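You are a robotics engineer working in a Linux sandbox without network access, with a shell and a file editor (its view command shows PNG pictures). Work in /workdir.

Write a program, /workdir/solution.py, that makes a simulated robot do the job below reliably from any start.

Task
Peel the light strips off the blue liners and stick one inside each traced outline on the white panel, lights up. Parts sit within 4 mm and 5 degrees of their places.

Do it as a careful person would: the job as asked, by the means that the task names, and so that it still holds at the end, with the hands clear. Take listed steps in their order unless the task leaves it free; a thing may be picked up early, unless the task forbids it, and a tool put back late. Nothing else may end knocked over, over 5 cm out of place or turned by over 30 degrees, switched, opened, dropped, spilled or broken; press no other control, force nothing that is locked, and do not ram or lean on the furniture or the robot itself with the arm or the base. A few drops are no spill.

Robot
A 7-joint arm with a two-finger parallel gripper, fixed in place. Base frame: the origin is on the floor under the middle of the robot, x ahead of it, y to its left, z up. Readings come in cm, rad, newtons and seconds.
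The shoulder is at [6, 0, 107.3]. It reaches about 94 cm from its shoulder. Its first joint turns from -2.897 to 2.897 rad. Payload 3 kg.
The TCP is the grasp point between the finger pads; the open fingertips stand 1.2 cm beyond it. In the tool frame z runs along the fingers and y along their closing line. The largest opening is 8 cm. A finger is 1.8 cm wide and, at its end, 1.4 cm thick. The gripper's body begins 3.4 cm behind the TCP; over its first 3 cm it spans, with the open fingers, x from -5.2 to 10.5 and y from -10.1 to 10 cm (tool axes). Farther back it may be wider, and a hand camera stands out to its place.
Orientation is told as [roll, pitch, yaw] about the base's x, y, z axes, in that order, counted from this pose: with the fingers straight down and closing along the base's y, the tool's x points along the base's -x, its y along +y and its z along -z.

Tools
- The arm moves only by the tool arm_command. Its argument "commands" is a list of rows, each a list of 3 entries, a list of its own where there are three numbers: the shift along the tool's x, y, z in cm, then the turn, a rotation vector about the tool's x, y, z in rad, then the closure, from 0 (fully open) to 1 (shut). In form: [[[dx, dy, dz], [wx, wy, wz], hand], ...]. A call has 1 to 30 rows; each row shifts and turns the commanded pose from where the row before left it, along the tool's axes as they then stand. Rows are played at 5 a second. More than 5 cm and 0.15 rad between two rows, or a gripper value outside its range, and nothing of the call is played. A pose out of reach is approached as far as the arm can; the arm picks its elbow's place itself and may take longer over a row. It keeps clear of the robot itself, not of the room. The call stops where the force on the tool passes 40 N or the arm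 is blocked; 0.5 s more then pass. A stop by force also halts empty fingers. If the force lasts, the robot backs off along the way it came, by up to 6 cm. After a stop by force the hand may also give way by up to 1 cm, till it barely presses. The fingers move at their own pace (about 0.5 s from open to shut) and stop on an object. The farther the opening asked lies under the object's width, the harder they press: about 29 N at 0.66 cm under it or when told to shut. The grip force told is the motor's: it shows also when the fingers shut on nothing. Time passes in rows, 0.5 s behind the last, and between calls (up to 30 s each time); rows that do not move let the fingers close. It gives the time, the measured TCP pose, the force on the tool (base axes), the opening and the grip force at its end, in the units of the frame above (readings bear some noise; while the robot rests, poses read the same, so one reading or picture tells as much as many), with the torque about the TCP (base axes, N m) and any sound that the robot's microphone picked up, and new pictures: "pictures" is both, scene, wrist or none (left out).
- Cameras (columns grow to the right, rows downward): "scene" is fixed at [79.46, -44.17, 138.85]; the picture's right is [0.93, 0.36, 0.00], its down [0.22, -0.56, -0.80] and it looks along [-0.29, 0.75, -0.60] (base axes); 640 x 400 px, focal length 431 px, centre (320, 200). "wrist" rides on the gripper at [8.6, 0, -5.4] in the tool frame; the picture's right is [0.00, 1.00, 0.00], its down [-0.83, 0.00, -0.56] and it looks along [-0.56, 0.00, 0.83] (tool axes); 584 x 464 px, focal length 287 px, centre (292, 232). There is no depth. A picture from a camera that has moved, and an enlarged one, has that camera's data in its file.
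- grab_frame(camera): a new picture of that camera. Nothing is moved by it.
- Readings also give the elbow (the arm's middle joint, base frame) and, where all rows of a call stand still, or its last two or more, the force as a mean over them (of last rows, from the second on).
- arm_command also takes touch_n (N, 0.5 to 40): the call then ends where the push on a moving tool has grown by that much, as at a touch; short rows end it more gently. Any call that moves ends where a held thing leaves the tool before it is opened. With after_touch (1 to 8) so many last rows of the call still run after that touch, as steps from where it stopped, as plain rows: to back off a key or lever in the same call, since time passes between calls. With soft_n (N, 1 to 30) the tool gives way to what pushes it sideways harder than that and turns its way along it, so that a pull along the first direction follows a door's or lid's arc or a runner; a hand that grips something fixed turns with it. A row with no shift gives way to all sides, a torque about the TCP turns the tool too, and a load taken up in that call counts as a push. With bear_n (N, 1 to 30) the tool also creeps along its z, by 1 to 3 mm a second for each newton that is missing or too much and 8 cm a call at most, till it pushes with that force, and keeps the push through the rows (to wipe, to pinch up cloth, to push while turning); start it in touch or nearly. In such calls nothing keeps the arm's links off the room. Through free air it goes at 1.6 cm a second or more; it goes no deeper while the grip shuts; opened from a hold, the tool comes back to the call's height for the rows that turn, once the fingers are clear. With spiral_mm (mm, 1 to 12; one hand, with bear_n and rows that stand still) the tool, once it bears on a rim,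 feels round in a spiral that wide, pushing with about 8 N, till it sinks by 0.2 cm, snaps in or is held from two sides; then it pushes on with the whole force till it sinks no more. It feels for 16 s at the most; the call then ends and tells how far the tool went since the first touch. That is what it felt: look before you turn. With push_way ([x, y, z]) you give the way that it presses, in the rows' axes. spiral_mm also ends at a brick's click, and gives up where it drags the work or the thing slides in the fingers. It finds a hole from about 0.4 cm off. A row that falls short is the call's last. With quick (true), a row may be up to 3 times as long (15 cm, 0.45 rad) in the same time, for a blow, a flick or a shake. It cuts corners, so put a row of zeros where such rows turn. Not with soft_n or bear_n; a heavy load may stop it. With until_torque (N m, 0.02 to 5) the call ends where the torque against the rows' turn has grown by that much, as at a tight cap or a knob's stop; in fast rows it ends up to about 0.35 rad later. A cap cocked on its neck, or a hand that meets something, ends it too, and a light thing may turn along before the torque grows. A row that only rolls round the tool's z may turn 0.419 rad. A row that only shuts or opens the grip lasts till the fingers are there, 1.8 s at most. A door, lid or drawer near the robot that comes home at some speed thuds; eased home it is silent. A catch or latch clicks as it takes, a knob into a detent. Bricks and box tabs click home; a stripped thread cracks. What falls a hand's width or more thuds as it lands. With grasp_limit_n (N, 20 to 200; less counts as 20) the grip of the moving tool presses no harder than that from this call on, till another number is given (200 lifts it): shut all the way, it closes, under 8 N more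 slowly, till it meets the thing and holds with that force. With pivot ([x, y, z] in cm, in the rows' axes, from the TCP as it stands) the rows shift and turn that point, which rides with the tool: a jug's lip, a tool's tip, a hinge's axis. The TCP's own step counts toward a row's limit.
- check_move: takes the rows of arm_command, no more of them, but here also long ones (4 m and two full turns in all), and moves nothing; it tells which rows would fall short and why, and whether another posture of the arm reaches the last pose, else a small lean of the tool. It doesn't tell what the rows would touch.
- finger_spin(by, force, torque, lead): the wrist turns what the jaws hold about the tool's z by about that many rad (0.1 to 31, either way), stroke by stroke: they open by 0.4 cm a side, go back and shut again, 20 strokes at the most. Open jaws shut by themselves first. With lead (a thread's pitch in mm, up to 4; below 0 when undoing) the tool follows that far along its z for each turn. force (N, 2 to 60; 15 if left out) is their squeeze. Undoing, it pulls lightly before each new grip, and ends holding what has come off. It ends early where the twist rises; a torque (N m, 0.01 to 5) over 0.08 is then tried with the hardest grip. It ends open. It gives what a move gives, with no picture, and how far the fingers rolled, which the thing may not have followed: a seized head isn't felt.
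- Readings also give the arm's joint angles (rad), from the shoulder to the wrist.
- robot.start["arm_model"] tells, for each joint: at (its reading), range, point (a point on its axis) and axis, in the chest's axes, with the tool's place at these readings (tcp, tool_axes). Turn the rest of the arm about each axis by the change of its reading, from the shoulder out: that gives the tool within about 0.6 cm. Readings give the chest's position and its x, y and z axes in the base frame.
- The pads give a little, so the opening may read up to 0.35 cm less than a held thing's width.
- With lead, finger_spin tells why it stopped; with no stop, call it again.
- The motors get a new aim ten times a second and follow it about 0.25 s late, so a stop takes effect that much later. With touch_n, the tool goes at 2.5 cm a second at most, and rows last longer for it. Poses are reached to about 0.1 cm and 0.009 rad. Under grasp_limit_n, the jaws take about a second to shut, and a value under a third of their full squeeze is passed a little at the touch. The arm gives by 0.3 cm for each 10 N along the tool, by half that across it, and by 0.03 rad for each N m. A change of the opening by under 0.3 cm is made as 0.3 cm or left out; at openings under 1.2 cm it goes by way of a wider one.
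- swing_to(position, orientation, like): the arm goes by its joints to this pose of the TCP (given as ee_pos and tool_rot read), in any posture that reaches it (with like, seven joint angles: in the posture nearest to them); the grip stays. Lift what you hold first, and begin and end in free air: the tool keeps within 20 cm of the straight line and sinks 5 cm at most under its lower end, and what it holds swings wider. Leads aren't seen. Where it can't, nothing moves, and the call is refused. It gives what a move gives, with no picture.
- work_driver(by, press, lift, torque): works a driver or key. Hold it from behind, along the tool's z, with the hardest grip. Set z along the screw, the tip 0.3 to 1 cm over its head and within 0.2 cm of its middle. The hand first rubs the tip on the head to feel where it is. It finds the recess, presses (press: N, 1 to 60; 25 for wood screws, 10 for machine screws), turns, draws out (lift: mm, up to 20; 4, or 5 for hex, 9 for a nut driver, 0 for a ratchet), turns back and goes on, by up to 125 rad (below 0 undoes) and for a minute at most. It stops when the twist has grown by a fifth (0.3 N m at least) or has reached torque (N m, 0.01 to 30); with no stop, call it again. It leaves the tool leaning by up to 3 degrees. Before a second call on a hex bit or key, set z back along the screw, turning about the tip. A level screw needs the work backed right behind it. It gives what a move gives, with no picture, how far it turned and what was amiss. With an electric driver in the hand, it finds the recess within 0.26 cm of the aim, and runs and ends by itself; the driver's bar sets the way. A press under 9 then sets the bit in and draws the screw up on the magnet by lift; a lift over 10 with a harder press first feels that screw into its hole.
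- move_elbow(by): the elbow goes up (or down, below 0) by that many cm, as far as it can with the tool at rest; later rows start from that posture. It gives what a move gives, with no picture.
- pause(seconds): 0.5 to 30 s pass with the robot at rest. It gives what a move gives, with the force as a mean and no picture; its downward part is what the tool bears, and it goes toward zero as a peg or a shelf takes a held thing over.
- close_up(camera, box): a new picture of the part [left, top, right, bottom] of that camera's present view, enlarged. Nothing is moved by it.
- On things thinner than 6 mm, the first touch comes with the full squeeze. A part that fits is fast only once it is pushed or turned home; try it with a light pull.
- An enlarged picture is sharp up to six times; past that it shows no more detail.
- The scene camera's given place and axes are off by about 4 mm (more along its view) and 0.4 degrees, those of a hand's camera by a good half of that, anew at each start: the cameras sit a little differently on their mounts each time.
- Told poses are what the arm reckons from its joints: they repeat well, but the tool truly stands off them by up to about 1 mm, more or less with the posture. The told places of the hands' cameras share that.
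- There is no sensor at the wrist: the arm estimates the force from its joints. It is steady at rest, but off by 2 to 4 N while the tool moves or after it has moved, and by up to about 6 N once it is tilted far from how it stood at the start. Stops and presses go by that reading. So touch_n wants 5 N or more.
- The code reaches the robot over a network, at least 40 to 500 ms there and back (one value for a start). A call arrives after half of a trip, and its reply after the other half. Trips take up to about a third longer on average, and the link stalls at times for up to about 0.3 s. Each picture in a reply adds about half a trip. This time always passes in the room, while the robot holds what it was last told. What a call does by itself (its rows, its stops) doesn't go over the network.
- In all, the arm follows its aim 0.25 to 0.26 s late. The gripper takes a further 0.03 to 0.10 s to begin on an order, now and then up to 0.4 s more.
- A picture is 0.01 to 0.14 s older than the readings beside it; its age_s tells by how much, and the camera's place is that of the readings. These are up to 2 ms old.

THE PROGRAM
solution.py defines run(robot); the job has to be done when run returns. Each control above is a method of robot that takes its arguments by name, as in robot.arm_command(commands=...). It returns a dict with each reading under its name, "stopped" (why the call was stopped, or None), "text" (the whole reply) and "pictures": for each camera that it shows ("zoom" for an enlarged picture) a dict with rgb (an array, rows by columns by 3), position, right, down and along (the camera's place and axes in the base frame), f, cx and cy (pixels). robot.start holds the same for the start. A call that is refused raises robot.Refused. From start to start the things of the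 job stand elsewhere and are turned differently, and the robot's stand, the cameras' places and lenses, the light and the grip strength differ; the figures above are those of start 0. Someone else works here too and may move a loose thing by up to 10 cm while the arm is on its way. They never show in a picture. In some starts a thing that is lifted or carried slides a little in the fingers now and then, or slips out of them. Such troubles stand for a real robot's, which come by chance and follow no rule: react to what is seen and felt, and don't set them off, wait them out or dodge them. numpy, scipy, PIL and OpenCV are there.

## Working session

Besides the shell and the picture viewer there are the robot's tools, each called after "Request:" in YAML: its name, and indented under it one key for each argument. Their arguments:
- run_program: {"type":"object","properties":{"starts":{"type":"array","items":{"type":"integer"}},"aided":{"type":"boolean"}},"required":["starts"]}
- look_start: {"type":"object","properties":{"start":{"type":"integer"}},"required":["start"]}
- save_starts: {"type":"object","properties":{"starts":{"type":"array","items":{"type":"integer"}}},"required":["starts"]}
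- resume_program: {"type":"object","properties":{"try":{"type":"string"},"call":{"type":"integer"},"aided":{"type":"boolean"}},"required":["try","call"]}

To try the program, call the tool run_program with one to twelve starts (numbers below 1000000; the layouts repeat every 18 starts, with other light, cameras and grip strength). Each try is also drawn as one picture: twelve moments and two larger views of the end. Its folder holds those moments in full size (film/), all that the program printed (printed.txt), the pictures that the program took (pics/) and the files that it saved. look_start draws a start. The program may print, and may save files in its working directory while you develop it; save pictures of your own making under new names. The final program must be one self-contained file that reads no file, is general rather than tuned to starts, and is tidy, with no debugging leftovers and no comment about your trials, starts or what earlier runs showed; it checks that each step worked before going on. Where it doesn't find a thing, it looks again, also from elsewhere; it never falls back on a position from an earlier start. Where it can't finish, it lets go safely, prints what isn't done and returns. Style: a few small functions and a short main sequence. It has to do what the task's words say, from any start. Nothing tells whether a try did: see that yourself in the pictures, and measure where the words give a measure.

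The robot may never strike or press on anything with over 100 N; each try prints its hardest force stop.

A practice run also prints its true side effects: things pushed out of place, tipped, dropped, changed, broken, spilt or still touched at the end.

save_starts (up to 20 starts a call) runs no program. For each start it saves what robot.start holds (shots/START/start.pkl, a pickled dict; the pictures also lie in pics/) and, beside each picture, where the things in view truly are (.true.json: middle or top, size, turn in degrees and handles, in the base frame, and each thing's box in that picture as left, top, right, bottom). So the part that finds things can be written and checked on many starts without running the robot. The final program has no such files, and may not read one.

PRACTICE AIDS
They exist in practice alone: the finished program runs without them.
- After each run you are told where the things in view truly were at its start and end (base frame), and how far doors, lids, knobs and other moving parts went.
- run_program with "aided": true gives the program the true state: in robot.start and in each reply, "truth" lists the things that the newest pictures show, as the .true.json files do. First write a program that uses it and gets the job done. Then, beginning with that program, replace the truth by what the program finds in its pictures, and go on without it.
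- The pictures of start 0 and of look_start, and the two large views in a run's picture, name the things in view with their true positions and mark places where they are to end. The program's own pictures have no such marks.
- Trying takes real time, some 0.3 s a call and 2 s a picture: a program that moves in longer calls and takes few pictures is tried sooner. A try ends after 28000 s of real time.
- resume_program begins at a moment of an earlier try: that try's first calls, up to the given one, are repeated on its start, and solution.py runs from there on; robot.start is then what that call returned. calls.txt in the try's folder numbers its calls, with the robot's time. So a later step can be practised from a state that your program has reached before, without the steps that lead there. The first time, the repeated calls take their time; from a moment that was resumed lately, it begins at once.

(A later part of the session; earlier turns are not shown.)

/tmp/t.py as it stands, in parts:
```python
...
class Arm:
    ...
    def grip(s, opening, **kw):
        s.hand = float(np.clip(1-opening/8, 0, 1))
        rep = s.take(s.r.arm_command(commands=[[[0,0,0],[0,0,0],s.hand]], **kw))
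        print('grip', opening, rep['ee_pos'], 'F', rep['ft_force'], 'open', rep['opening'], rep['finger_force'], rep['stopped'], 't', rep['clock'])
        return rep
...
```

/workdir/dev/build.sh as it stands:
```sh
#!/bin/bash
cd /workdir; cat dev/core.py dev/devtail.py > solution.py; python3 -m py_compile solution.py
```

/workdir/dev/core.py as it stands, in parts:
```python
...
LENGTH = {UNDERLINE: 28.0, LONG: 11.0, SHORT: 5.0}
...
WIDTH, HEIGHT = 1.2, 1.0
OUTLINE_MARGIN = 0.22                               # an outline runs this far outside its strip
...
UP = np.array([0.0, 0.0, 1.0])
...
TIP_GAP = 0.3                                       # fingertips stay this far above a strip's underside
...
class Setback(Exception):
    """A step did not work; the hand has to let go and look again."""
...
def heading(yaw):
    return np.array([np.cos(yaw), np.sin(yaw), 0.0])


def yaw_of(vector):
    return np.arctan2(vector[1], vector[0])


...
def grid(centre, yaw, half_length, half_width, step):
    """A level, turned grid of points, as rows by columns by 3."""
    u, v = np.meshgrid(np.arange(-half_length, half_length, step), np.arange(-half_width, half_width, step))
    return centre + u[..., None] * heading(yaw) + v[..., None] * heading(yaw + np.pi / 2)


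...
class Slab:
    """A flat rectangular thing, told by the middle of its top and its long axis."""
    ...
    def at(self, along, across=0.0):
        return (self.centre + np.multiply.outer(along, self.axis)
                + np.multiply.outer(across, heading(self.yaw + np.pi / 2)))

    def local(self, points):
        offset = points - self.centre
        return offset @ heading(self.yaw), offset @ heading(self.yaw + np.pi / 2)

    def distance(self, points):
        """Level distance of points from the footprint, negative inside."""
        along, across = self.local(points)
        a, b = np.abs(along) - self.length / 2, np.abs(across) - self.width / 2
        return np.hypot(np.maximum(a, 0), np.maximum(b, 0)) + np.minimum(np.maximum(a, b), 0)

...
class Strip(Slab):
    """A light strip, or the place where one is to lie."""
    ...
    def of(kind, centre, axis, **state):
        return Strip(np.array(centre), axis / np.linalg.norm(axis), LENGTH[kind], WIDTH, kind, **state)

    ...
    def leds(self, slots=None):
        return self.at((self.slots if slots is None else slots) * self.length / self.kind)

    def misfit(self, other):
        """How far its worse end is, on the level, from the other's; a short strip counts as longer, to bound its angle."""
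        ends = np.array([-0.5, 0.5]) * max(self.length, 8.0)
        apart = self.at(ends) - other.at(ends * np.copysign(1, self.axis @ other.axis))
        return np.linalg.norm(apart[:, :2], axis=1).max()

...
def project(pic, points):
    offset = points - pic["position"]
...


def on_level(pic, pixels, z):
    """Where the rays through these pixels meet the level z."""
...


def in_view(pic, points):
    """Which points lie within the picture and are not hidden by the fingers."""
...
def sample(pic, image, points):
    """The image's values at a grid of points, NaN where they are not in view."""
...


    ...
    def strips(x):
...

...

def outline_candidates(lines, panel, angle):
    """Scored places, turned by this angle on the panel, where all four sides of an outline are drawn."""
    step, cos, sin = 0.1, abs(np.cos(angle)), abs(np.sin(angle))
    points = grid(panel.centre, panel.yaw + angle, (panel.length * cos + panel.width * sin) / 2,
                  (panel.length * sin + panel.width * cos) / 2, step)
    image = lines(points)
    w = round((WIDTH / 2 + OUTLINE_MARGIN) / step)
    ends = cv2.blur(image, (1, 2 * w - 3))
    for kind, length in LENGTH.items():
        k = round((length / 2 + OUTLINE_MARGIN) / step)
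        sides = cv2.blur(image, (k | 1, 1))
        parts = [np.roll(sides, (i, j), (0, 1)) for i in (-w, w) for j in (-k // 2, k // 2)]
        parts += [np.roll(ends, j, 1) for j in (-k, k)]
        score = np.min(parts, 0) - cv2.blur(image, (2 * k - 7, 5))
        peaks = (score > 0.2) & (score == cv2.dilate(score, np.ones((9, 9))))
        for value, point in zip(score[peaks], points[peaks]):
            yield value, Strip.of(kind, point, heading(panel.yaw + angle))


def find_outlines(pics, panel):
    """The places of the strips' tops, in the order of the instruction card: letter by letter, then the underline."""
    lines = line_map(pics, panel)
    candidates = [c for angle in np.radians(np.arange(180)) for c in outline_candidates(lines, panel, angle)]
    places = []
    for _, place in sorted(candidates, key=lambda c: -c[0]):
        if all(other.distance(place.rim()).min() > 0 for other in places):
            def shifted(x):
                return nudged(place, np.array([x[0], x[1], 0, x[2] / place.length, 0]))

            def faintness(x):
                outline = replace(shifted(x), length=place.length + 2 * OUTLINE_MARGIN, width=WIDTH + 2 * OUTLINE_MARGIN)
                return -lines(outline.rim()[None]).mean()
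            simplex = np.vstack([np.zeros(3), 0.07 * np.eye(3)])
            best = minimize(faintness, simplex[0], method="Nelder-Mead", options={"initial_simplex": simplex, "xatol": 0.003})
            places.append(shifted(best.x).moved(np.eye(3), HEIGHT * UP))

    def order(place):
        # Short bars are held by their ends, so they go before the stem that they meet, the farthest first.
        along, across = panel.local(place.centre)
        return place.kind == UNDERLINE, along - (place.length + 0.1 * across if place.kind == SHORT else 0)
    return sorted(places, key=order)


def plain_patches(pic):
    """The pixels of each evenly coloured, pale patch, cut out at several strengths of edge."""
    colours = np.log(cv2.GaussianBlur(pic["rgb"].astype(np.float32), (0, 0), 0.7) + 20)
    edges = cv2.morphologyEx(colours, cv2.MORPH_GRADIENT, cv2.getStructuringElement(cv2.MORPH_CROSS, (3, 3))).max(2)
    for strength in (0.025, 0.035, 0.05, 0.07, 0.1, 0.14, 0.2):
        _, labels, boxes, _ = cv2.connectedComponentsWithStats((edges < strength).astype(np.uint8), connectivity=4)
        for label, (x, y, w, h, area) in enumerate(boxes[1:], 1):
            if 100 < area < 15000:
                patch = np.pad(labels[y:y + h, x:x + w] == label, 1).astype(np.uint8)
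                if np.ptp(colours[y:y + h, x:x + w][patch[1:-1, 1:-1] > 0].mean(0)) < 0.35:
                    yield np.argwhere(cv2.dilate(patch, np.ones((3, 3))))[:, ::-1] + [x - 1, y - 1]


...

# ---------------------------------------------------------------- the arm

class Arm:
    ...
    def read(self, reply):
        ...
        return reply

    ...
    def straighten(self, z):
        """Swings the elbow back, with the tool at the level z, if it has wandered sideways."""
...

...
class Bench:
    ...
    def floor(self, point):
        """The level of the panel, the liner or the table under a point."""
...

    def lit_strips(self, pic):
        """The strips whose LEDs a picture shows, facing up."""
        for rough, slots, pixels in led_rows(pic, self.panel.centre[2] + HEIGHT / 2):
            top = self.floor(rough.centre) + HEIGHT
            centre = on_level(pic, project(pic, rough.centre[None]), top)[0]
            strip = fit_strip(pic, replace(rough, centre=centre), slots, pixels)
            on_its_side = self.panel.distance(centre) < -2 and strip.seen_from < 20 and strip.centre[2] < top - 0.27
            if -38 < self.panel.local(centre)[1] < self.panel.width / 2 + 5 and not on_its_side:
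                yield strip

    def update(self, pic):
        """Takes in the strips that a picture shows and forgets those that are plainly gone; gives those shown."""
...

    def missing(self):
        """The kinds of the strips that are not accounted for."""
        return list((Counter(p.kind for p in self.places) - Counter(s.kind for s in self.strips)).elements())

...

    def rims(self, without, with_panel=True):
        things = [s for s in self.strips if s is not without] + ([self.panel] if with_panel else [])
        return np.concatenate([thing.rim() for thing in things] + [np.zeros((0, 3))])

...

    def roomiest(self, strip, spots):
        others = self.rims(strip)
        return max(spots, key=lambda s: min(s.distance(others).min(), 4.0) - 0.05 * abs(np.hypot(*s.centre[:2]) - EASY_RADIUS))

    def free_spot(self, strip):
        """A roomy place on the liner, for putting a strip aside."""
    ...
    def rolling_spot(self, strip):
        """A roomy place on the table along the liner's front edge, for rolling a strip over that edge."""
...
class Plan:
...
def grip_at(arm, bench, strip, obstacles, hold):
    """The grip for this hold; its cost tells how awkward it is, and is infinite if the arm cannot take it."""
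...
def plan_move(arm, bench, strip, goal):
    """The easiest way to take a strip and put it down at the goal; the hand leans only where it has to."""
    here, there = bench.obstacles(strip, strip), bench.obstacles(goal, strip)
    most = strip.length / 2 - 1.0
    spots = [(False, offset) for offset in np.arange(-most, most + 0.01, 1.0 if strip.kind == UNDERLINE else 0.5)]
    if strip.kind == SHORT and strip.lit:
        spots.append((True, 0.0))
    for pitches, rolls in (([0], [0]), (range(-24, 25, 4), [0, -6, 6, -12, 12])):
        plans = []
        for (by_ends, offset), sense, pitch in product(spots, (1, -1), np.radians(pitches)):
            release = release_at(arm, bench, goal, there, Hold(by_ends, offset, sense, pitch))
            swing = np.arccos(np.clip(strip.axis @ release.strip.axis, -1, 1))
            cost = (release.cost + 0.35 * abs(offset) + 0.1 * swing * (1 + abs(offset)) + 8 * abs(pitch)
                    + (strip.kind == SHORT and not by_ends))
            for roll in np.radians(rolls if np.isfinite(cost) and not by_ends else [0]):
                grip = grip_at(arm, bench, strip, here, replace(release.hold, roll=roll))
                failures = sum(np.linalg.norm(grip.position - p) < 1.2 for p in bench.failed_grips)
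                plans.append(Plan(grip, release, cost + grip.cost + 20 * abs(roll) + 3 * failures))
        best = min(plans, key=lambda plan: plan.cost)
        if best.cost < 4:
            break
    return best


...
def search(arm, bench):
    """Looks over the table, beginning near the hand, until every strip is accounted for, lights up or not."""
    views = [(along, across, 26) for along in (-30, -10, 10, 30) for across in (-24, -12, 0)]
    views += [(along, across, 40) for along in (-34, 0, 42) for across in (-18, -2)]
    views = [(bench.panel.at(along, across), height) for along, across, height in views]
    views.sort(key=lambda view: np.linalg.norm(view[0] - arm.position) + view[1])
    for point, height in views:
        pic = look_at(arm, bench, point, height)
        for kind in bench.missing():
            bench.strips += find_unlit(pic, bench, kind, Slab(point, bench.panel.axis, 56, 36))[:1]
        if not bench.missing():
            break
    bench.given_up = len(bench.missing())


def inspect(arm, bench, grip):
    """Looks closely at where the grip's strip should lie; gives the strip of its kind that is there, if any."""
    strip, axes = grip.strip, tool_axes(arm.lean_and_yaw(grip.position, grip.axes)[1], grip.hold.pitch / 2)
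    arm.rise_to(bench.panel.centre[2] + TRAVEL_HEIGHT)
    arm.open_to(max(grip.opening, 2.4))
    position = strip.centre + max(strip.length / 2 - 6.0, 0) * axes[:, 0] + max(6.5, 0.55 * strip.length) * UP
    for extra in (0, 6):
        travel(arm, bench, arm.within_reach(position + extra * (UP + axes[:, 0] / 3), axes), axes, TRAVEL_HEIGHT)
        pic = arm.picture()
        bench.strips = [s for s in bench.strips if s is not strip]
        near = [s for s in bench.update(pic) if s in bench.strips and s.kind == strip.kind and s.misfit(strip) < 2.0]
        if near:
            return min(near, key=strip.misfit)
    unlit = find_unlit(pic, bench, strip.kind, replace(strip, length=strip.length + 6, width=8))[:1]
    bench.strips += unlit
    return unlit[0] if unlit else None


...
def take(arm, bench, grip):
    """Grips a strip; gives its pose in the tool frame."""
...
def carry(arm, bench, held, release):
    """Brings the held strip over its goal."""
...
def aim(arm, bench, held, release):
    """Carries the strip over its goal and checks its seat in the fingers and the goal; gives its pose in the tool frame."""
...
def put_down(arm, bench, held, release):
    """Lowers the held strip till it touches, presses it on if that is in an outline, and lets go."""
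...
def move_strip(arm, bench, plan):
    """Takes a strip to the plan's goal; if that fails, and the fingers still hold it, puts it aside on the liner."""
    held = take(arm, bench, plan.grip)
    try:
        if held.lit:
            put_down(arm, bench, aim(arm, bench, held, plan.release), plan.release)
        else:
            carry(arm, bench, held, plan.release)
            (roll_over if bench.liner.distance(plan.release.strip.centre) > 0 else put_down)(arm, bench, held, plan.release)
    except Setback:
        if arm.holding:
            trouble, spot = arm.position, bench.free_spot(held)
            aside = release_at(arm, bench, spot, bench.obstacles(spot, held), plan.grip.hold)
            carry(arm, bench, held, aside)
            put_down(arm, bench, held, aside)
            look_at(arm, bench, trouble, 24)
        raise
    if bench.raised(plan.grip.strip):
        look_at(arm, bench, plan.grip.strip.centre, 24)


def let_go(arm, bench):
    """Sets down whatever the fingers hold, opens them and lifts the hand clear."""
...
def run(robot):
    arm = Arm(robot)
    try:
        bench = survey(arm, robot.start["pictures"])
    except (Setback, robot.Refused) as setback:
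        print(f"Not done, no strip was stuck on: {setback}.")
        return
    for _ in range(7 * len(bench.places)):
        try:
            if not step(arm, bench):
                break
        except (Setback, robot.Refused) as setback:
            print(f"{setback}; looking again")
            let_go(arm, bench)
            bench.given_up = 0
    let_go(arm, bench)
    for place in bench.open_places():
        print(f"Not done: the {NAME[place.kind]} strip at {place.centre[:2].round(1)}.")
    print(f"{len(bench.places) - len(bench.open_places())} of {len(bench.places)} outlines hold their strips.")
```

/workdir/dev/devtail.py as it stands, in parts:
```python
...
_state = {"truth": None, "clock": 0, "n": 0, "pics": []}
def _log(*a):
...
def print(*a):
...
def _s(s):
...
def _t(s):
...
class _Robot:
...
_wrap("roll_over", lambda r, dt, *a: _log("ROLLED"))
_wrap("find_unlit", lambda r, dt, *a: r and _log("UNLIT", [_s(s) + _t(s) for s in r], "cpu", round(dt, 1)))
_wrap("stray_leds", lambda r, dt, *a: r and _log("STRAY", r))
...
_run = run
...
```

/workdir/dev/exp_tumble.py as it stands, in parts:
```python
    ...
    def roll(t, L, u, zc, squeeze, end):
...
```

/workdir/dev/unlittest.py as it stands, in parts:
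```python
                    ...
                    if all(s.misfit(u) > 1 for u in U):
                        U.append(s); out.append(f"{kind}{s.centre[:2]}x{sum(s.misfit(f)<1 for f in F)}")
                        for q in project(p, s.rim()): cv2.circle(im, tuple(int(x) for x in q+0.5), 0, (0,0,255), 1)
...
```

View /workdir/dev/view.png

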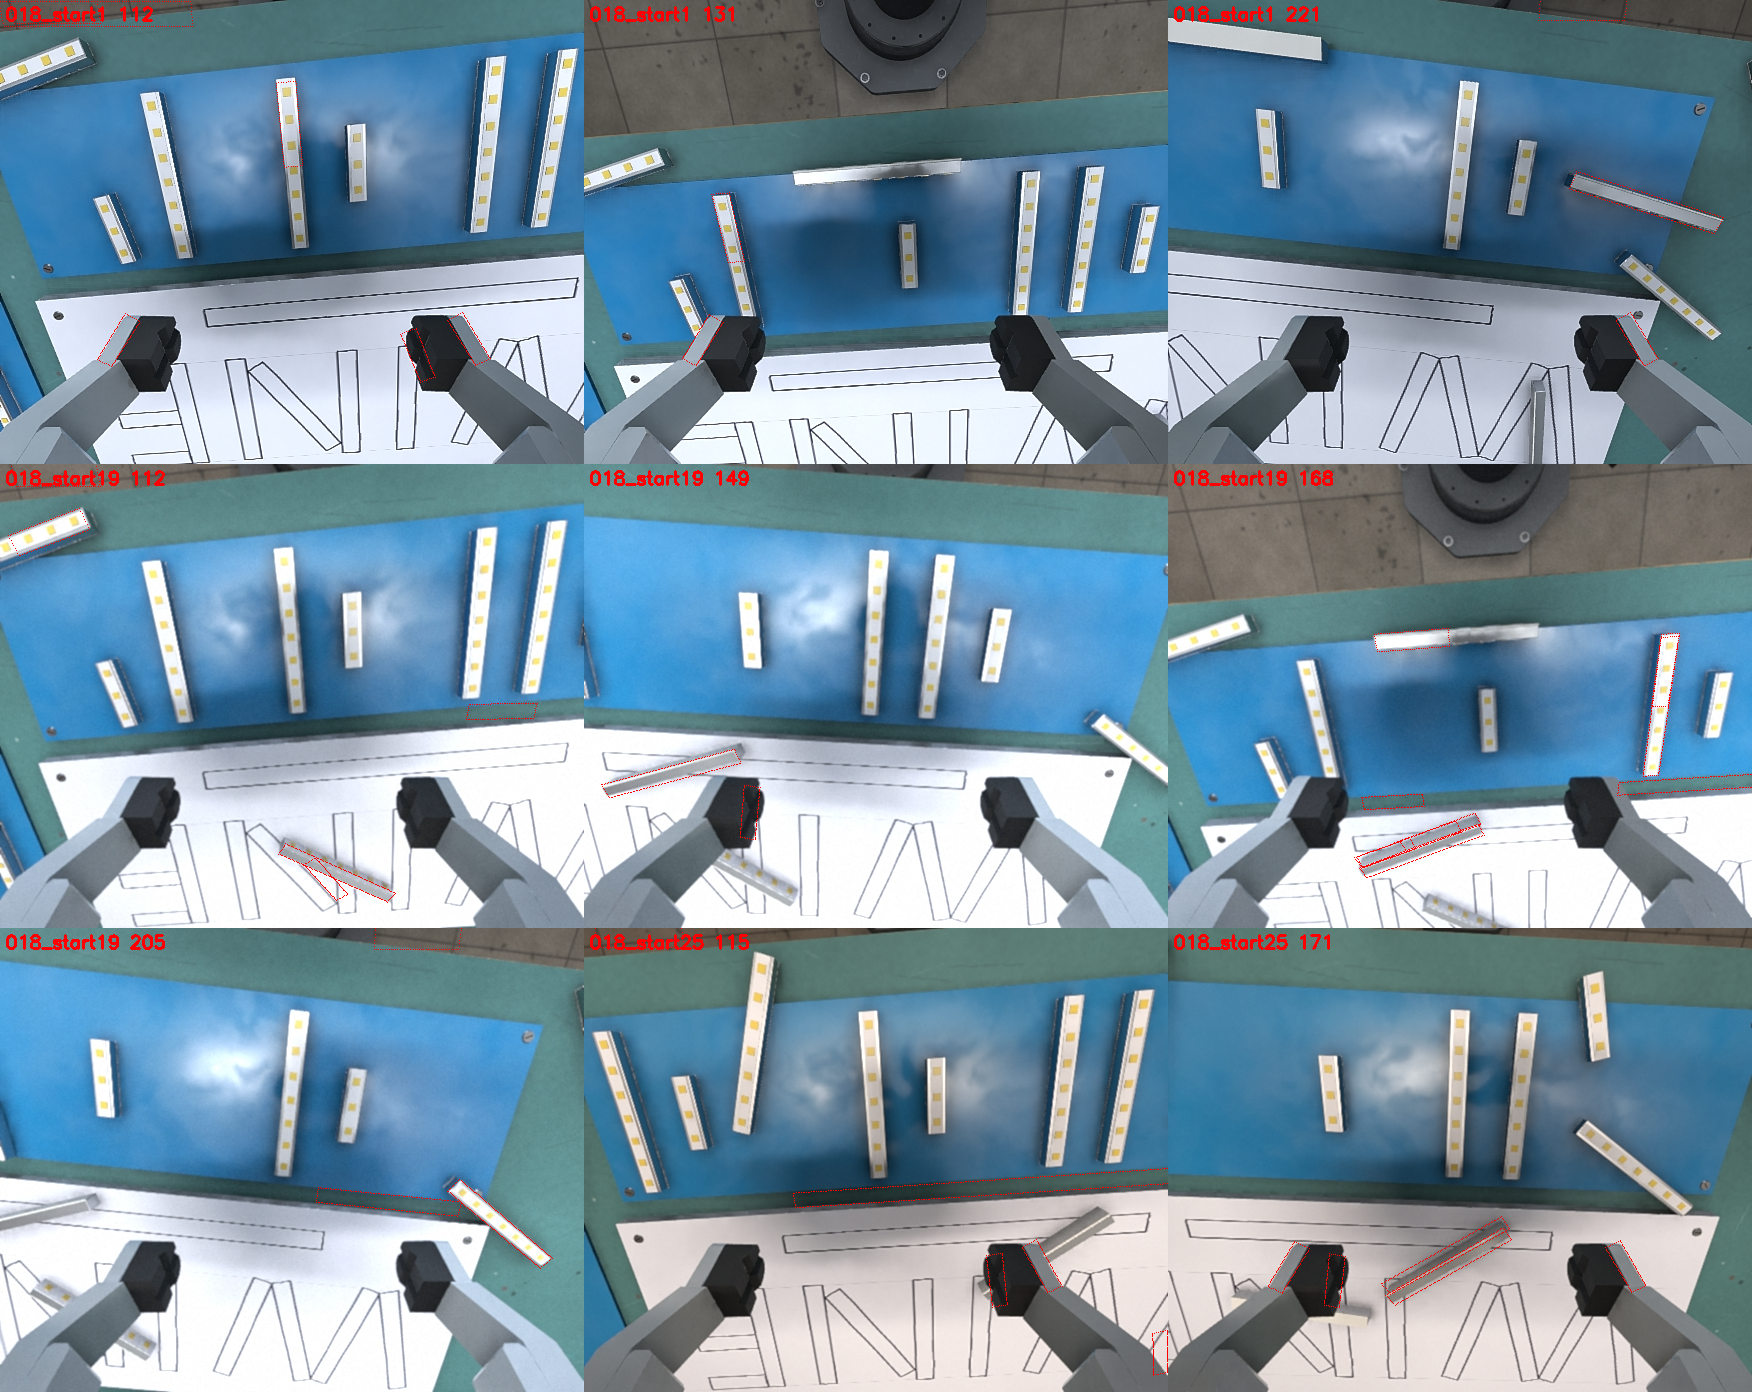

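```bash
cd /workdir && python3 -c "import cv2; print(cv2.__version__, cv2.createLineSegmentDetector())" && python3 - <<'E'
s=open('dev/core.py').read()
old=s[s.index("def outline_candidates("):s.index("def find_outlines(")]
new='''def frame_score(frame, inside, k, w):
    """For each pixel, the weakest part of a rectangle around it, 2 k by 2 w large, less what shows inside it."""
    sides, ends = cv2.blur(frame, (k | 1, 1)), cv2.blur(frame, (1, 2 * w - 3))
    parts = [np.roll(sides, (i, j), (0, 1)) for i in (-w, w) for j in (-k // 2, k // 2)]
    parts += [np.roll(ends, j, 1) for j in (-k, k)]
    return np.min(parts, 0) - cv2.blur(inside, (2 * k - 7, 5))


def outline_candidates(lines, panel, angle):
    """Scored places, turned by this angle on the panel, where all four sides of an outline are drawn."""
    step, cos, sin = 0.1, abs(np.cos(angle)), abs(np.sin(angle))
    points = grid(panel.centre, panel.yaw + angle, (panel.length * cos + panel.width * sin) / 2,
                  (panel.length * sin + panel.width * cos) / 2, step)
    image = lines(points)
    for kind, length in LENGTH.items():
        score = frame_score(image, image, *(round((side / 2 + OUTLINE_MARGIN) / step) for side in (length, WIDTH)))
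        peaks = (score > 0.2) & (score == cv2.dilate(score, np.ones((9, 9))))
        for value, point in zip(score[peaks], points[peaks]):
            yield value, Strip.of(kind, point, heading(panel.yaw + angle))


'''
s=s.replace(old,new)
old=s[s.index("def plain_patches("):s.index("# ---------------------------------------------------------------- the arm")]
new='''# ---------------------------------------------------------------- finding a strip that has tumbled over

def without_outlines(pic, places):
    """The picture's colours with the traced lines rubbed out."""
    mask = np.zeros(pic["rgb"].shape[:2], np.uint8)
    for place in places:
        rim = replace(place, length=place.length + 2 * OUTLINE_MARGIN, width=WIDTH + 2 * OUTLINE_MARGIN).rim() - HEIGHT * UP
        columns, rows = project(pic, rim[in_view(pic, rim)]).round().astype(int).T
        mask[rows, columns] = 1
    rubbed = cv2.morphologyEx(pic["rgb"], cv2.MORPH_CLOSE, np.ones((7, 7)))
    return np.where(cv2.dilate(mask, np.ones((9, 9)))[..., None] > 0, rubbed, pic["rgb"])


def bars(pic, rgb, kind, z):
    """Scored pale rectangles of a strip's size at the level z, looked for beside each straight edge."""
    colours = np.log(cv2.GaussianBlur(rgb.astype(np.float32), (0, 0), 0.9) + 20)
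    edges = np.minimum(cv2.morphologyEx(colours, cv2.MORPH_GRADIENT, np.ones((3, 3))).max(2) / 0.15, 1)
    flaws = np.maximum(edges / 2, (np.ptp(colours, axis=2) > 0.3) | (colours.max(2) < np.log(90)))
    segments = cv2.createLineSegmentDetector().detect(np.ascontiguousarray(rgb[..., 0]))[0]
    step, length = 0.11, LENGTH[kind]
    for a, b in on_level(pic, segments.reshape(-1, 2), z).reshape(-1, 2, 3):
        if 0.3 * length < np.linalg.norm(b - a) < 1.2 * length:
            points = grid((a + b) / 2, yaw_of(b - a), length, 1.6, step)
            frame, inside = np.nan_to_num(sample(pic, edges, points)), np.nan_to_num(sample(pic, flaws, points), nan=1.0)
            frame[[0, -1]] = frame[:, [0, -1]] = 0
            k = round(length / 2 / step)
            score = frame_score(frame, inside, k, 5)[5:-5, k:-k]
            yield score.max(), Strip.of(kind, points[5:-5, k:-k].reshape(-1, 3)[score.argmax()], b - a, lit=False)


def find_unlit(pic, bench, kind, area):
    """Strips of this kind in the area that show their back or a side, the best match first."""
    rgb, found = without_outlines(pic, bench.places), []
    for z in (bench.liner.centre[2] + HEIGHT, bench.panel.centre[2] + HEIGHT):
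        for score, bar in bars(pic, rgb, kind, z):
            centre = on_level(pic, project(pic, bar.centre[None]), bench.floor(bar.centre) + HEIGHT)[0]
            strip = replace(bar, centre=centre, seen_from=np.linalg.norm(centre - pic["position"]))
            if score > 0.25 and area.distance(centre) < 0 and all(np.median(s.distance(strip.leds())) > 1.0 for s in bench.strips):
                strip.score = score
                found.append((score, strip))
    return [strip for _, strip in sorted(found, key=lambda f: -f[0])]


'''
s=s.replace(old,new)
open('dev/core.py','w').write(s)
t=open('dev/unlittest.py').read()
t=t.replace("x{sum(s.misfit(f)<1 for f in F)}","={s.score:.2f}")
open('dev/unlittest.py','w').write(t)
E
time python3 dev/unlittest.py 018_start1 018_start19 018_start25
```

```text
4.12.0 < cv2.LineSegmentDetector 0x7efc96458c10>
018_start1 37 7[43.5 46.9]=0.30 3[37.  26.2]=0.70
018_start1 56 7[34.6 19.8]=0.69 7[30.5 31.5]=0.49 7[27.6 34.5]=0.44 3[45.2  7.3]=0.65 3[29.5 30.5]=0.65 3[31.6 32.7]=0.64 3[30.5 31.6]=0.64 3[28.7 35.7]=0.61 3[26.5 33.4]=0.61 3[36.8 17.7]=0.61 3[32.8 33.7]=0.56 3[29.2 17.6]=0.30
018_start1 75 7[31.1 23.5]=0.68 3[26.4 33.4]=0.66 3[28.7 35.6]=0.65 3[27.6 34.6]=0.63 3[28.6 20.1]=0.26
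018_start1 94 7[31.  23.3]=0.79 3[26.5 33.4]=0.65 3[28.7 35.6]=0.64 3[27.6 34.5]=0.64 3[28.9 25.4]=0.51 3[26.4 20.4]=0.26
018_start1 112 7[40.  23.3]=0.58 7[57.8 32.7]=0.27 7[54.7 35.6]=0.26 3[44.7  7.6]=0.48
018_start1 131 7[33.9 20.4]=0.59 7[30.4 31.4]=0.48 7[27.5 34.4]=0.45 3[29.4 30.4]=0.68 3[31.7 32.7]=0.66 3[35.9 18.4]=0.65 3[30.6 31.6]=0.63 3[31.8 22.6]=0.62 3[45.3 16.7]=0.62 3[44.2 15.6]=0.62 3[26.6 33.4]=0.61 3[44.8  7.5]=0.55 3[30.6 17.9]=0.32 3[28.8 18.1]=0.26
018_start1 150 7[33.9 20.5]=0.71 7[30.4 31.4]=0.47 7[27.5 34.4]=0.45 3[29.4 30.4]=0.66 3[31.7 32.7]=0.66 3[30.6 31.6]=0.65 3[45.4 16.8]=0.61 3[44.8  7.5]=0.59 3[26.5 33.3]=0.57 3[28.8 35.5]=0.52 3[28.6 18.2]=0.27
018_start1 163 7[33.9 20.5]=0.89 7[28.1 35.1]=0.66 7[43.8 47.3]=0.32 7[40.4 50.1]=0.31 3[27.6 34.6]=0.77 3[26.5 33.5]=0.72 3[28.7 35.6]=0.71 3[29.9 36.8]=0.61
018_start1 182 7[22.4 30.3]=0.57 3[20.7 31.8]=0.71 3[24.5 28.3]=0.69
018_start1 203 7[18.2 36. ]=0.76 7[28.1 35.1]=0.59 7[10.2 46.7]=0.58 3[27.5 34.6]=0.65 3[28.7 35.7]=0.65 3[26.4 33.5]=0.63 3[ 9.7 44.5]=0.60 3[10.6 49.2]=0.59 3[29.8 36.8]=0.59 3[21.9 50.5]=0.57 3[21.4 53.7]=0.43
018_start1 221 7[19.4 44.8]=0.86 7[40.2 50.1]=0.31 7[43.2 47.1]=0.29 3[35.6 55. ]=0.45 3[17.6 47.4]=0.32 3[20.5 43.2]=0.32 3[19.2 45.2]=0.29
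018_start1 240 7[23.2 31. ]=0.78 7[19.7 44.2]=0.29 3[25.4 28.8]=0.37 3[21.3 33. ]=0.35 3[20.5 43.3]=0.32 3[19.7 44.5]=0.31
018_start1 258 7[32.2 38.1]=0.96 7[33.9 20.5]=0.93 7[54.5 35.7]=0.30
018_start19 37
018_start19 56 7[18.2 36. ]=0.91 7[10.1 46.7]=0.61 7[28.  35.1]=0.60 3[21.7 50.6]=0.56 3[26.  33.2]=0.53 3[18.6 27.3]=0.33 3[16.7 29.9]=0.27 3[14.9 30.5]=0.26
018_start19 75 7[18.3 36.2]=0.93 7[10.  46.7]=0.62 7[28.  35.1]=0.60 3[10.2 47.6]=0.66 3[ 9.7 44.5]=0.61 3[10.5 49.5]=0.60 3[21.4 52.3]=0.57 3[21.8 50.1]=0.56 3[16.6 29.9]=0.27
018_start19 94 7[10.1 46.8]=0.62 7[28.  35.1]=0.60 3[10.5 49.4]=0.62 3[ 9.6 44. ]=0.57 3[21.4 52.2]=0.56 3[21.8 50.2]=0.56 3[16.6 29.9]=0.27 3[18.6 27.2]=0.27
018_start19 112 7[52.7 39.1]=0.36 3[45.2  7.4]=0.63 3[53.3 36. ]=0.36 3[52.3 39.6]=0.32
018_start19 131 7[33.8 20.4]=0.76 7[27.6 34.5]=0.52 7[30.3 31.4]=0.50 3[30.5 31.6]=0.64 3[29.4 30.5]=0.64 3[44.3 15.7]=0.63 3[45.2  7.4]=0.62 3[51.9 36.6]=0.33 3[26.5 33. ]=0.28 3[28.3 18.2]=0.27
018_start19 149 3[21.9 50.2]=0.63
018_start19 168 7[33.8 20.4]=0.59 7[48.3 28.9]=0.55 7[27.5 34.5]=0.51 3[44.3 15.8]=0.62 3[45.2  7.4]=0.62 3[45.4 16.9]=0.62 3[50.9 27.6]=0.53 3[47.5 30.3]=0.52 3[48.8 29.6]=0.51 3[46.3 29.7]=0.45 3[31.8 22.4]=0.44 3[46.1 17.9]=0.35 3[28.4 18.2]=0.28
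018_start19 187 7[30.9 23.7]=0.72 3[27.5 34.6]=0.67 3[26.4 33.5]=0.64 3[46.2 29.9]=0.43 3[47.  30.4]=0.32 3[26.3 20.1]=0.30
018_start19 205 3[46.6 30.6]=0.39 3[48. 30.]=0.33
018_start25 37 7[53.2 26. ]=0.56 7[35.6 54.6]=0.50 3[51.1 25. ]=0.58
018_start25 56 17[40.3 33.5]=0.25 3[39.2 46.2]=0.61 3[37. 44.]=0.59 3[38.1 45.1]=0.57 3[59.2 25.1]=0.53
018_start25 76 17[40.4 33.5]=0.27 3[37. 44.]=0.61 3[39.2 46.3]=0.59 3[59.3 25.1]=0.52
018_start25 97 7[41.5 33.8]=0.84 3[37. 44.]=0.62 3[39.2 46.3]=0.61 3[38.1 45.2]=0.59
018_start25 115
018_start25 134 7[43.7 31.8]=0.85 3[40.  41.1]=0.63 3[42.2 43.3]=0.60 3[37.1 44. ]=0.57 3[41.1 42.1]=0.57 3[59.3 25. ]=0.53 3[36.3 51.4]=0.47 3[53.7 50. ]=0.29
018_start25 153 7[43.7 31.8]=0.50 7[37.9 44.8]=0.31 7[52.5 40.7]=0.27 3[40.  41.1]=0.63 3[41.1 42.1]=0.60 3[42.2 43.3]=0.60 3[59.4 25. ]=0.52 3[36.2 51.5]=0.47 3[53.6 49.9]=0.33
018_start25 171 7[50.6 51.5]=0.54 3[53.6 51.1]=0.36 3[49.1 51.7]=0.36 3[47.4 52. ]=0.35 3[50.7 50.8]=0.28
real	0m26.764s
user	0m26.453s
sys	0m0.536s
```

```bash
cd /workdir && python3 - <<'E'
s=open('dev/core.py').read()
old=s[s.index("def find_unlit("):s.index("# ---------------------------------------------------------------- the arm")]
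new='''def find_unlit(pic, bench, kind, area):
    """The best match in the area for a strip of this kind that shows its back or a side; None if there is none."""
    rgb, best = without_outlines(pic, bench.places), (0.42, None)
    for z in (bench.liner.centre[2] + HEIGHT, bench.panel.centre[2] + HEIGHT):
        leds = on_level(pic, pic["leds"], z)
        for score, bar in bars(pic, rgb, kind, z):
            if score > best[0] and area.distance(bar.centre) < 0 and np.sum(bar.distance(leds) < -0.2) < 2:
                bar.centre = on_level(pic, project(pic, bar.centre[None]), bench.floor(bar.centre) + HEIGHT)[0]
                if bench.may_lie_at(bar.centre) and all(np.median(s.distance(bar.leds())) > 0.5 for s in bench.strips):
                    best = (score, bar)
    return best[1]


'''
s=s.replace(old,new)
s=s.replace('''    def lit_strips(self, pic):''','''    def may_lie_at(self, point):
        """Whether a point is on the part of the table where strips can be, and no grip has failed there time and again."""
        return -38 < self.panel.local(point)[1] < self.panel.width / 2 + 5 and self.failures_at(point, 2.0) < 6

    def failures_at(self, point, radius):
        return sum(np.linalg.norm((point - p)[:2]) < radius for p in self.failed_grips)

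    def lit_strips(self, pic):''')
s=s.replace("if -38 < self.panel.local(centre)[1] < self.panel.width / 2 + 5 and not on_its_side:","if self.may_lie_at(centre) and not on_its_side:")
s=s.replace("""                failures = sum(np.linalg.norm(grip.position - p) < 1.2 for p in bench.failed_grips)
                plans.append(Plan(grip, release, cost + grip.cost + 20 * abs(roll) + 3 * failures))""","""                plans.append(Plan(grip, release, cost + grip.cost + 20 * abs(roll) + 3 * bench.failures_at(grip.position, 1.2)))""")
old=s[s.index("    def rims(self"):s.index("    def roomiest(")]
new='''    def rims(self, without):
        return np.concatenate([thing.rim() for thing in self.strips + [self.panel] if thing is not without])

    def obstacles(self, spot, strip):
        """Points on the rims of what stands up around a spot where this strip lies or is to lie."""
        points = self.rims(strip)
        return points[(spot.distance(points) < 6) & (points[:, 2] > spot.ends[:, 2].min() - HEIGHT + TIP_GAP)]

'''
s=s.replace(old,new)
s=s.replace('''        return list((Counter(p.kind for p in self.places) - Counter(s.kind for s in self.strips)).elements())''','''        return sorted((Counter(p.kind for p in self.places) - Counter(s.kind for s in self.strips)).elements(), reverse=True)''')
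s=s.replace('''    def missing(self):
        """The kinds of the strips that are not accounted for."""''','''    def add_unlit(self, pic, kind, area):
        strip = find_unlit(pic, self, kind, area)
        if strip:
            self.strips.append(strip)
        return strip

    def missing(self):
        """The kinds of the strips that are not accounted for, the longest first."""''')
s=s.replace("bench.strips += find_unlit(pic, bench, kind, Slab(point, bench.panel.axis, 56, 36))[:1]","bench.add_unlit(pic, kind, Slab(point, bench.panel.axis, 56, 36))")
s=s.replace('''    unlit = find_unlit(pic, bench, strip.kind, replace(strip, length=strip.length + 6, width=8))[:1]
    bench.strips += unlit
    return unlit[0] if unlit else None
''','''        if (extra or not strip.lit) and bench.add_unlit(pic, strip.kind, replace(strip, length=8, width=6)):
            return bench.strips[-1]
    return None
''')
s=s.replace('''        if held.lit:
            put_down(arm, bench, aim(''','''        if held.lit:
            if arm.opening < WIDTH - 0.21:
                raise Setback("the strip lies on its side")
            put_down(arm, bench, aim(''')
s=s.replace("            put_down(arm, bench, held, aside)\n","            put_down(arm, bench, replace(held, lit=False), aside)\n")
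open('dev/core.py','w').write(s)

t=open('dev/devtail.py').read()
t=t.replace('''r and _log("UNLIT", [_s(s) + _t(s) for s in r], "cpu", round(dt, 1))''','''r and _log("UNLIT", _s(r) + _t(r), "cpu", round(dt, 1))''')
open('dev/devtail.py','w').write(t)
E
cat > dev/exp_scramble.py <<'E'

# ======== experiment: overturn strips, then do the job ========
def scramble(robot, jobs):
    arm = Arm(robot); p0, a0 = arm.position, arm.axes
    bench = survey(arm, robot.start["pictures"])
    rng = np.random.default_rng(int(abs(p0[0]) * 1000)); done = []
    for kind, rolls, where in jobs(rng):
        try:
            cands = [s for s in bench.strips if s.kind == kind and s.lit and all(s.misfit(d) > 3 for d in done)]
            if not cands: continue
            strip = min(cands, key=lambda s: abs(bench.liner.local(s.centre)[0]))
            for k in range(rolls + 1):
                arm.straighten(bench.panel.centre[2] + 30)
                strip.lit = strip.lit and k == 0
                seen = inspect(arm, bench, grip_at(arm, bench, strip, np.zeros((0, 3)), plan_move(arm, bench, replace(strip, lit=False), bench.free_spot(strip)).grip.hold))
                _log("SCRAMBLE", kind, k, "of", rolls, _s(seen), seen and seen.lit)
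                if not seen: break
                strip = seen
                if k < rolls:
                    goal = bench.rolling_spot(strip)
                else:
                    for _ in range(3000):
                        v = {"panel": rng.uniform(-9, 8), "liner": rng.uniform(-23, -13), "edge": rng.uniform(-12, -8)}[where]
                        p = bench.panel.at(rng.uniform(-26, 20), v); p[2] = bench.floor(p) + HEIGHT
                        goal = Strip.of(kind, p, heading(rng.uniform(-3.14, 3.14)))
                        on_panel = bench.panel.distance(goal.rim()).min() < 0.3
                        if on_panel: goal.centre[2] = bench.panel.centre[2] + HEIGHT
                        if all(goal.distance(s.rim()).min() > 2.2 for s in bench.strips if s is not strip) and bench.panel.local(goal.ends)[1].max() < 10 and bench.panel.local(goal.ends)[1].min() > -25 and (where != "liner" or not on_panel): break
                    done.append(goal)
                strip.lit = False
                plan = plan_move(arm, bench, strip, goal)
                if not np.isfinite(plan.cost): _log("SCRAMBLE no plan"); break
                held = take(arm, bench, plan.grip); _log("SCRAMBLE opening", arm.opening); carry(arm, bench, held, plan.release)
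                (roll_over if k < rolls else put_down)(arm, bench, held, plan.release)
                strip = bench.strips[-1]; bench.tries.clear()
        except Setback as e:
            _log("SCRAMBLE setback", e); let_go(arm, bench)
    let_go(arm, bench)
    _log("SCRAMBLED", [_s(d) for d in done])
    bench.strips = [s for s in bench.strips if all(s.misfit(d) > 2.5 for d in done if d.kind == s.kind)]
    return arm, bench

def _jobs(rng):
    jobs = [(7, r, w) for r, w in zip(rng.permutation([1, 2, 3]), ("panel", "panel", "edge"))]
    jobs += [(3, r, w) for r, w in zip(rng.permutation([1, 2, 3]), ("panel", "liner"))]
    return jobs + [(17, rng.integers(1, 4), "liner")]

_survey = survey
def run(robot):
    global survey
    try:
        r = _Robot(robot)
        arm0, bench = scramble(r, _jobs)
        def survey(arm, pictures):
            arm.__dict__.update(arm0.__dict__); return bench
        _run(r)
    finally: pickle.dump(_state["pics"], open("pics.pkl", "wb"))
E
sed -i 's/for _ in range(7 \* len(bench.places)):/for _ in range(8 * len(bench.places)):/' dev/core.py
cat dev/core.py dev/devtail.py dev/exp_scramble.py > solution.py; python3 -m py_compile solution.py
```

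```text
(no output)
```

Request:
run_program:
  starts: [1,25]
  aided: true

```text
start 1: the program ran to its end; ended at 2037 s after 1542 calls; force stops 1, the hardest at 40 N; side effects: none; picture: runs/019_start1/film.png
truly, at the start (base frame, cm): long light strip middle [21.3, 52.9, 74.7], turned 103.0 degrees; long light strip middle [45.9, 17.3, 74.8], turned 45.0 degrees; long light strip middle [28.1, 35.1, 74.8], turned 45.0 degrees; long light strip middle [40.0, 23.3, 74.8], turned 45.0 degrees; long light strip middle [10.0, 46.8, 74.5], turned 79.0 degrees; long light strip middle [47.2, 6.1, 74.7], turned -32.0 degrees; long light strip middle [34.0, 29.2, 74.8], turned 45.0 degrees; long light strip middle [69.7, 5.9, 74.5], turned 42.0 degrees; long light strip middle [31.0, 32.2, 74.8], turned 45.0 degrees; short light strip middle [25.1, 38.1, 74.8], turned 45.0 degrees; short light strip middle [51.2, 16.3, 74.8], turned -128.0 degrees; short light strip middle [37.0, 26.2, 74.8], turned 45.0 degrees; underline light strip middle [68.0, 12.9, 74.8], turned 45.0 degrees; lettering leaflet middle [71.9, 51.6, 87.3], turned -39.0 degrees
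truly, at the end (base frame, cm): 
the strip lies on its side; looking again
a finger came down on something; looking again
the strip came down on something; looking again
the strip came down on something; looking again
the strip came down on something; looking again
the strip came down on something; looking again
the strip came down on something; looking again
the strip came down on something; looking again
Not done: the long strip at [37.7 54.5].
Not done: the long strip at [41.  51.3].
Not done: the short strip at [61.4 23.9].
Not done: the long strip at [62.4 29.8].
Not done: the underline strip at [43.1 35.3].
8 of 13 outlines hold their strips.

start 25: the program ran to its end; ended at 1995 s after 1281 calls; force stops 0; side effects: none; picture: runs/019_start25/film.png
truly, at the start (base frame, cm): long light strip middle [25.4, 61.2, 74.5], turned -96.0 degrees; long light strip middle [53.3, 25.9, 74.8], turned -154.0 degrees; long light strip middle [38.7, 45.7, 74.8], turned 45.0 degrees; long light strip middle [50.6, 33.9, 74.8], turned 45.0 degrees; long light strip middle [35.4, 55.4, 74.8], turned 101.0 degrees; long light strip middle [62.4, 22.0, 74.8], turned 45.0 degrees; long light strip middle [44.6, 39.8, 74.8], turned 45.0 degrees; long light strip middle [68.1, 18.3, 74.7], turned -151.0 degrees; long light strip middle [41.6, 42.8, 74.8], turned 45.0 degrees; short light strip middle [31.8, 45.0, 74.8], turned -119.0 degrees; short light strip middle [59.5, 25.0, 74.8], turned 45.0 degrees; short light strip middle [47.6, 36.8, 74.8], turned 45.0 degrees; underline light strip middle [84.6, 22.3, 74.7], turned -155.0 degrees
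truly, at the end (base frame, cm): long light strip middle [59.4, 53.9, 75.5], turned -135.0 degrees; long light strip middle [69.5, 44.0, 75.5], turned -135.0 degrees; long light strip middle [72.8, 40.4, 75.5], turned 45.0 degrees; long light strip middle [54.8, 58.6, 75.5], turned 29.0 degrees; long light strip middle [66.1, 47.3, 75.5], turned -103.0 degrees; long light strip middle [62.9, 50.4, 75.5], turned 45.0 degrees; short light strip middle [72.4, 34.9, 75.6], turned 135.0 degrees; short light strip middle [78.9, 41.4, 75.5], turned -44.0 degrees; short light strip middle [75.4, 38.1, 75.5], turned -44.0 degrees; underline light strip middle [53.7, 45.9, 75.5], turned 135.0 degrees; lettering leaflet middle [81.6, 68.8, 87.3], turned -46.0 degrees
another strip lies in the way; looking again
the strip came down on something; looking again
Not done: the short strip at [71.9 34.5].
12 of 13 outlines hold their strips.
```

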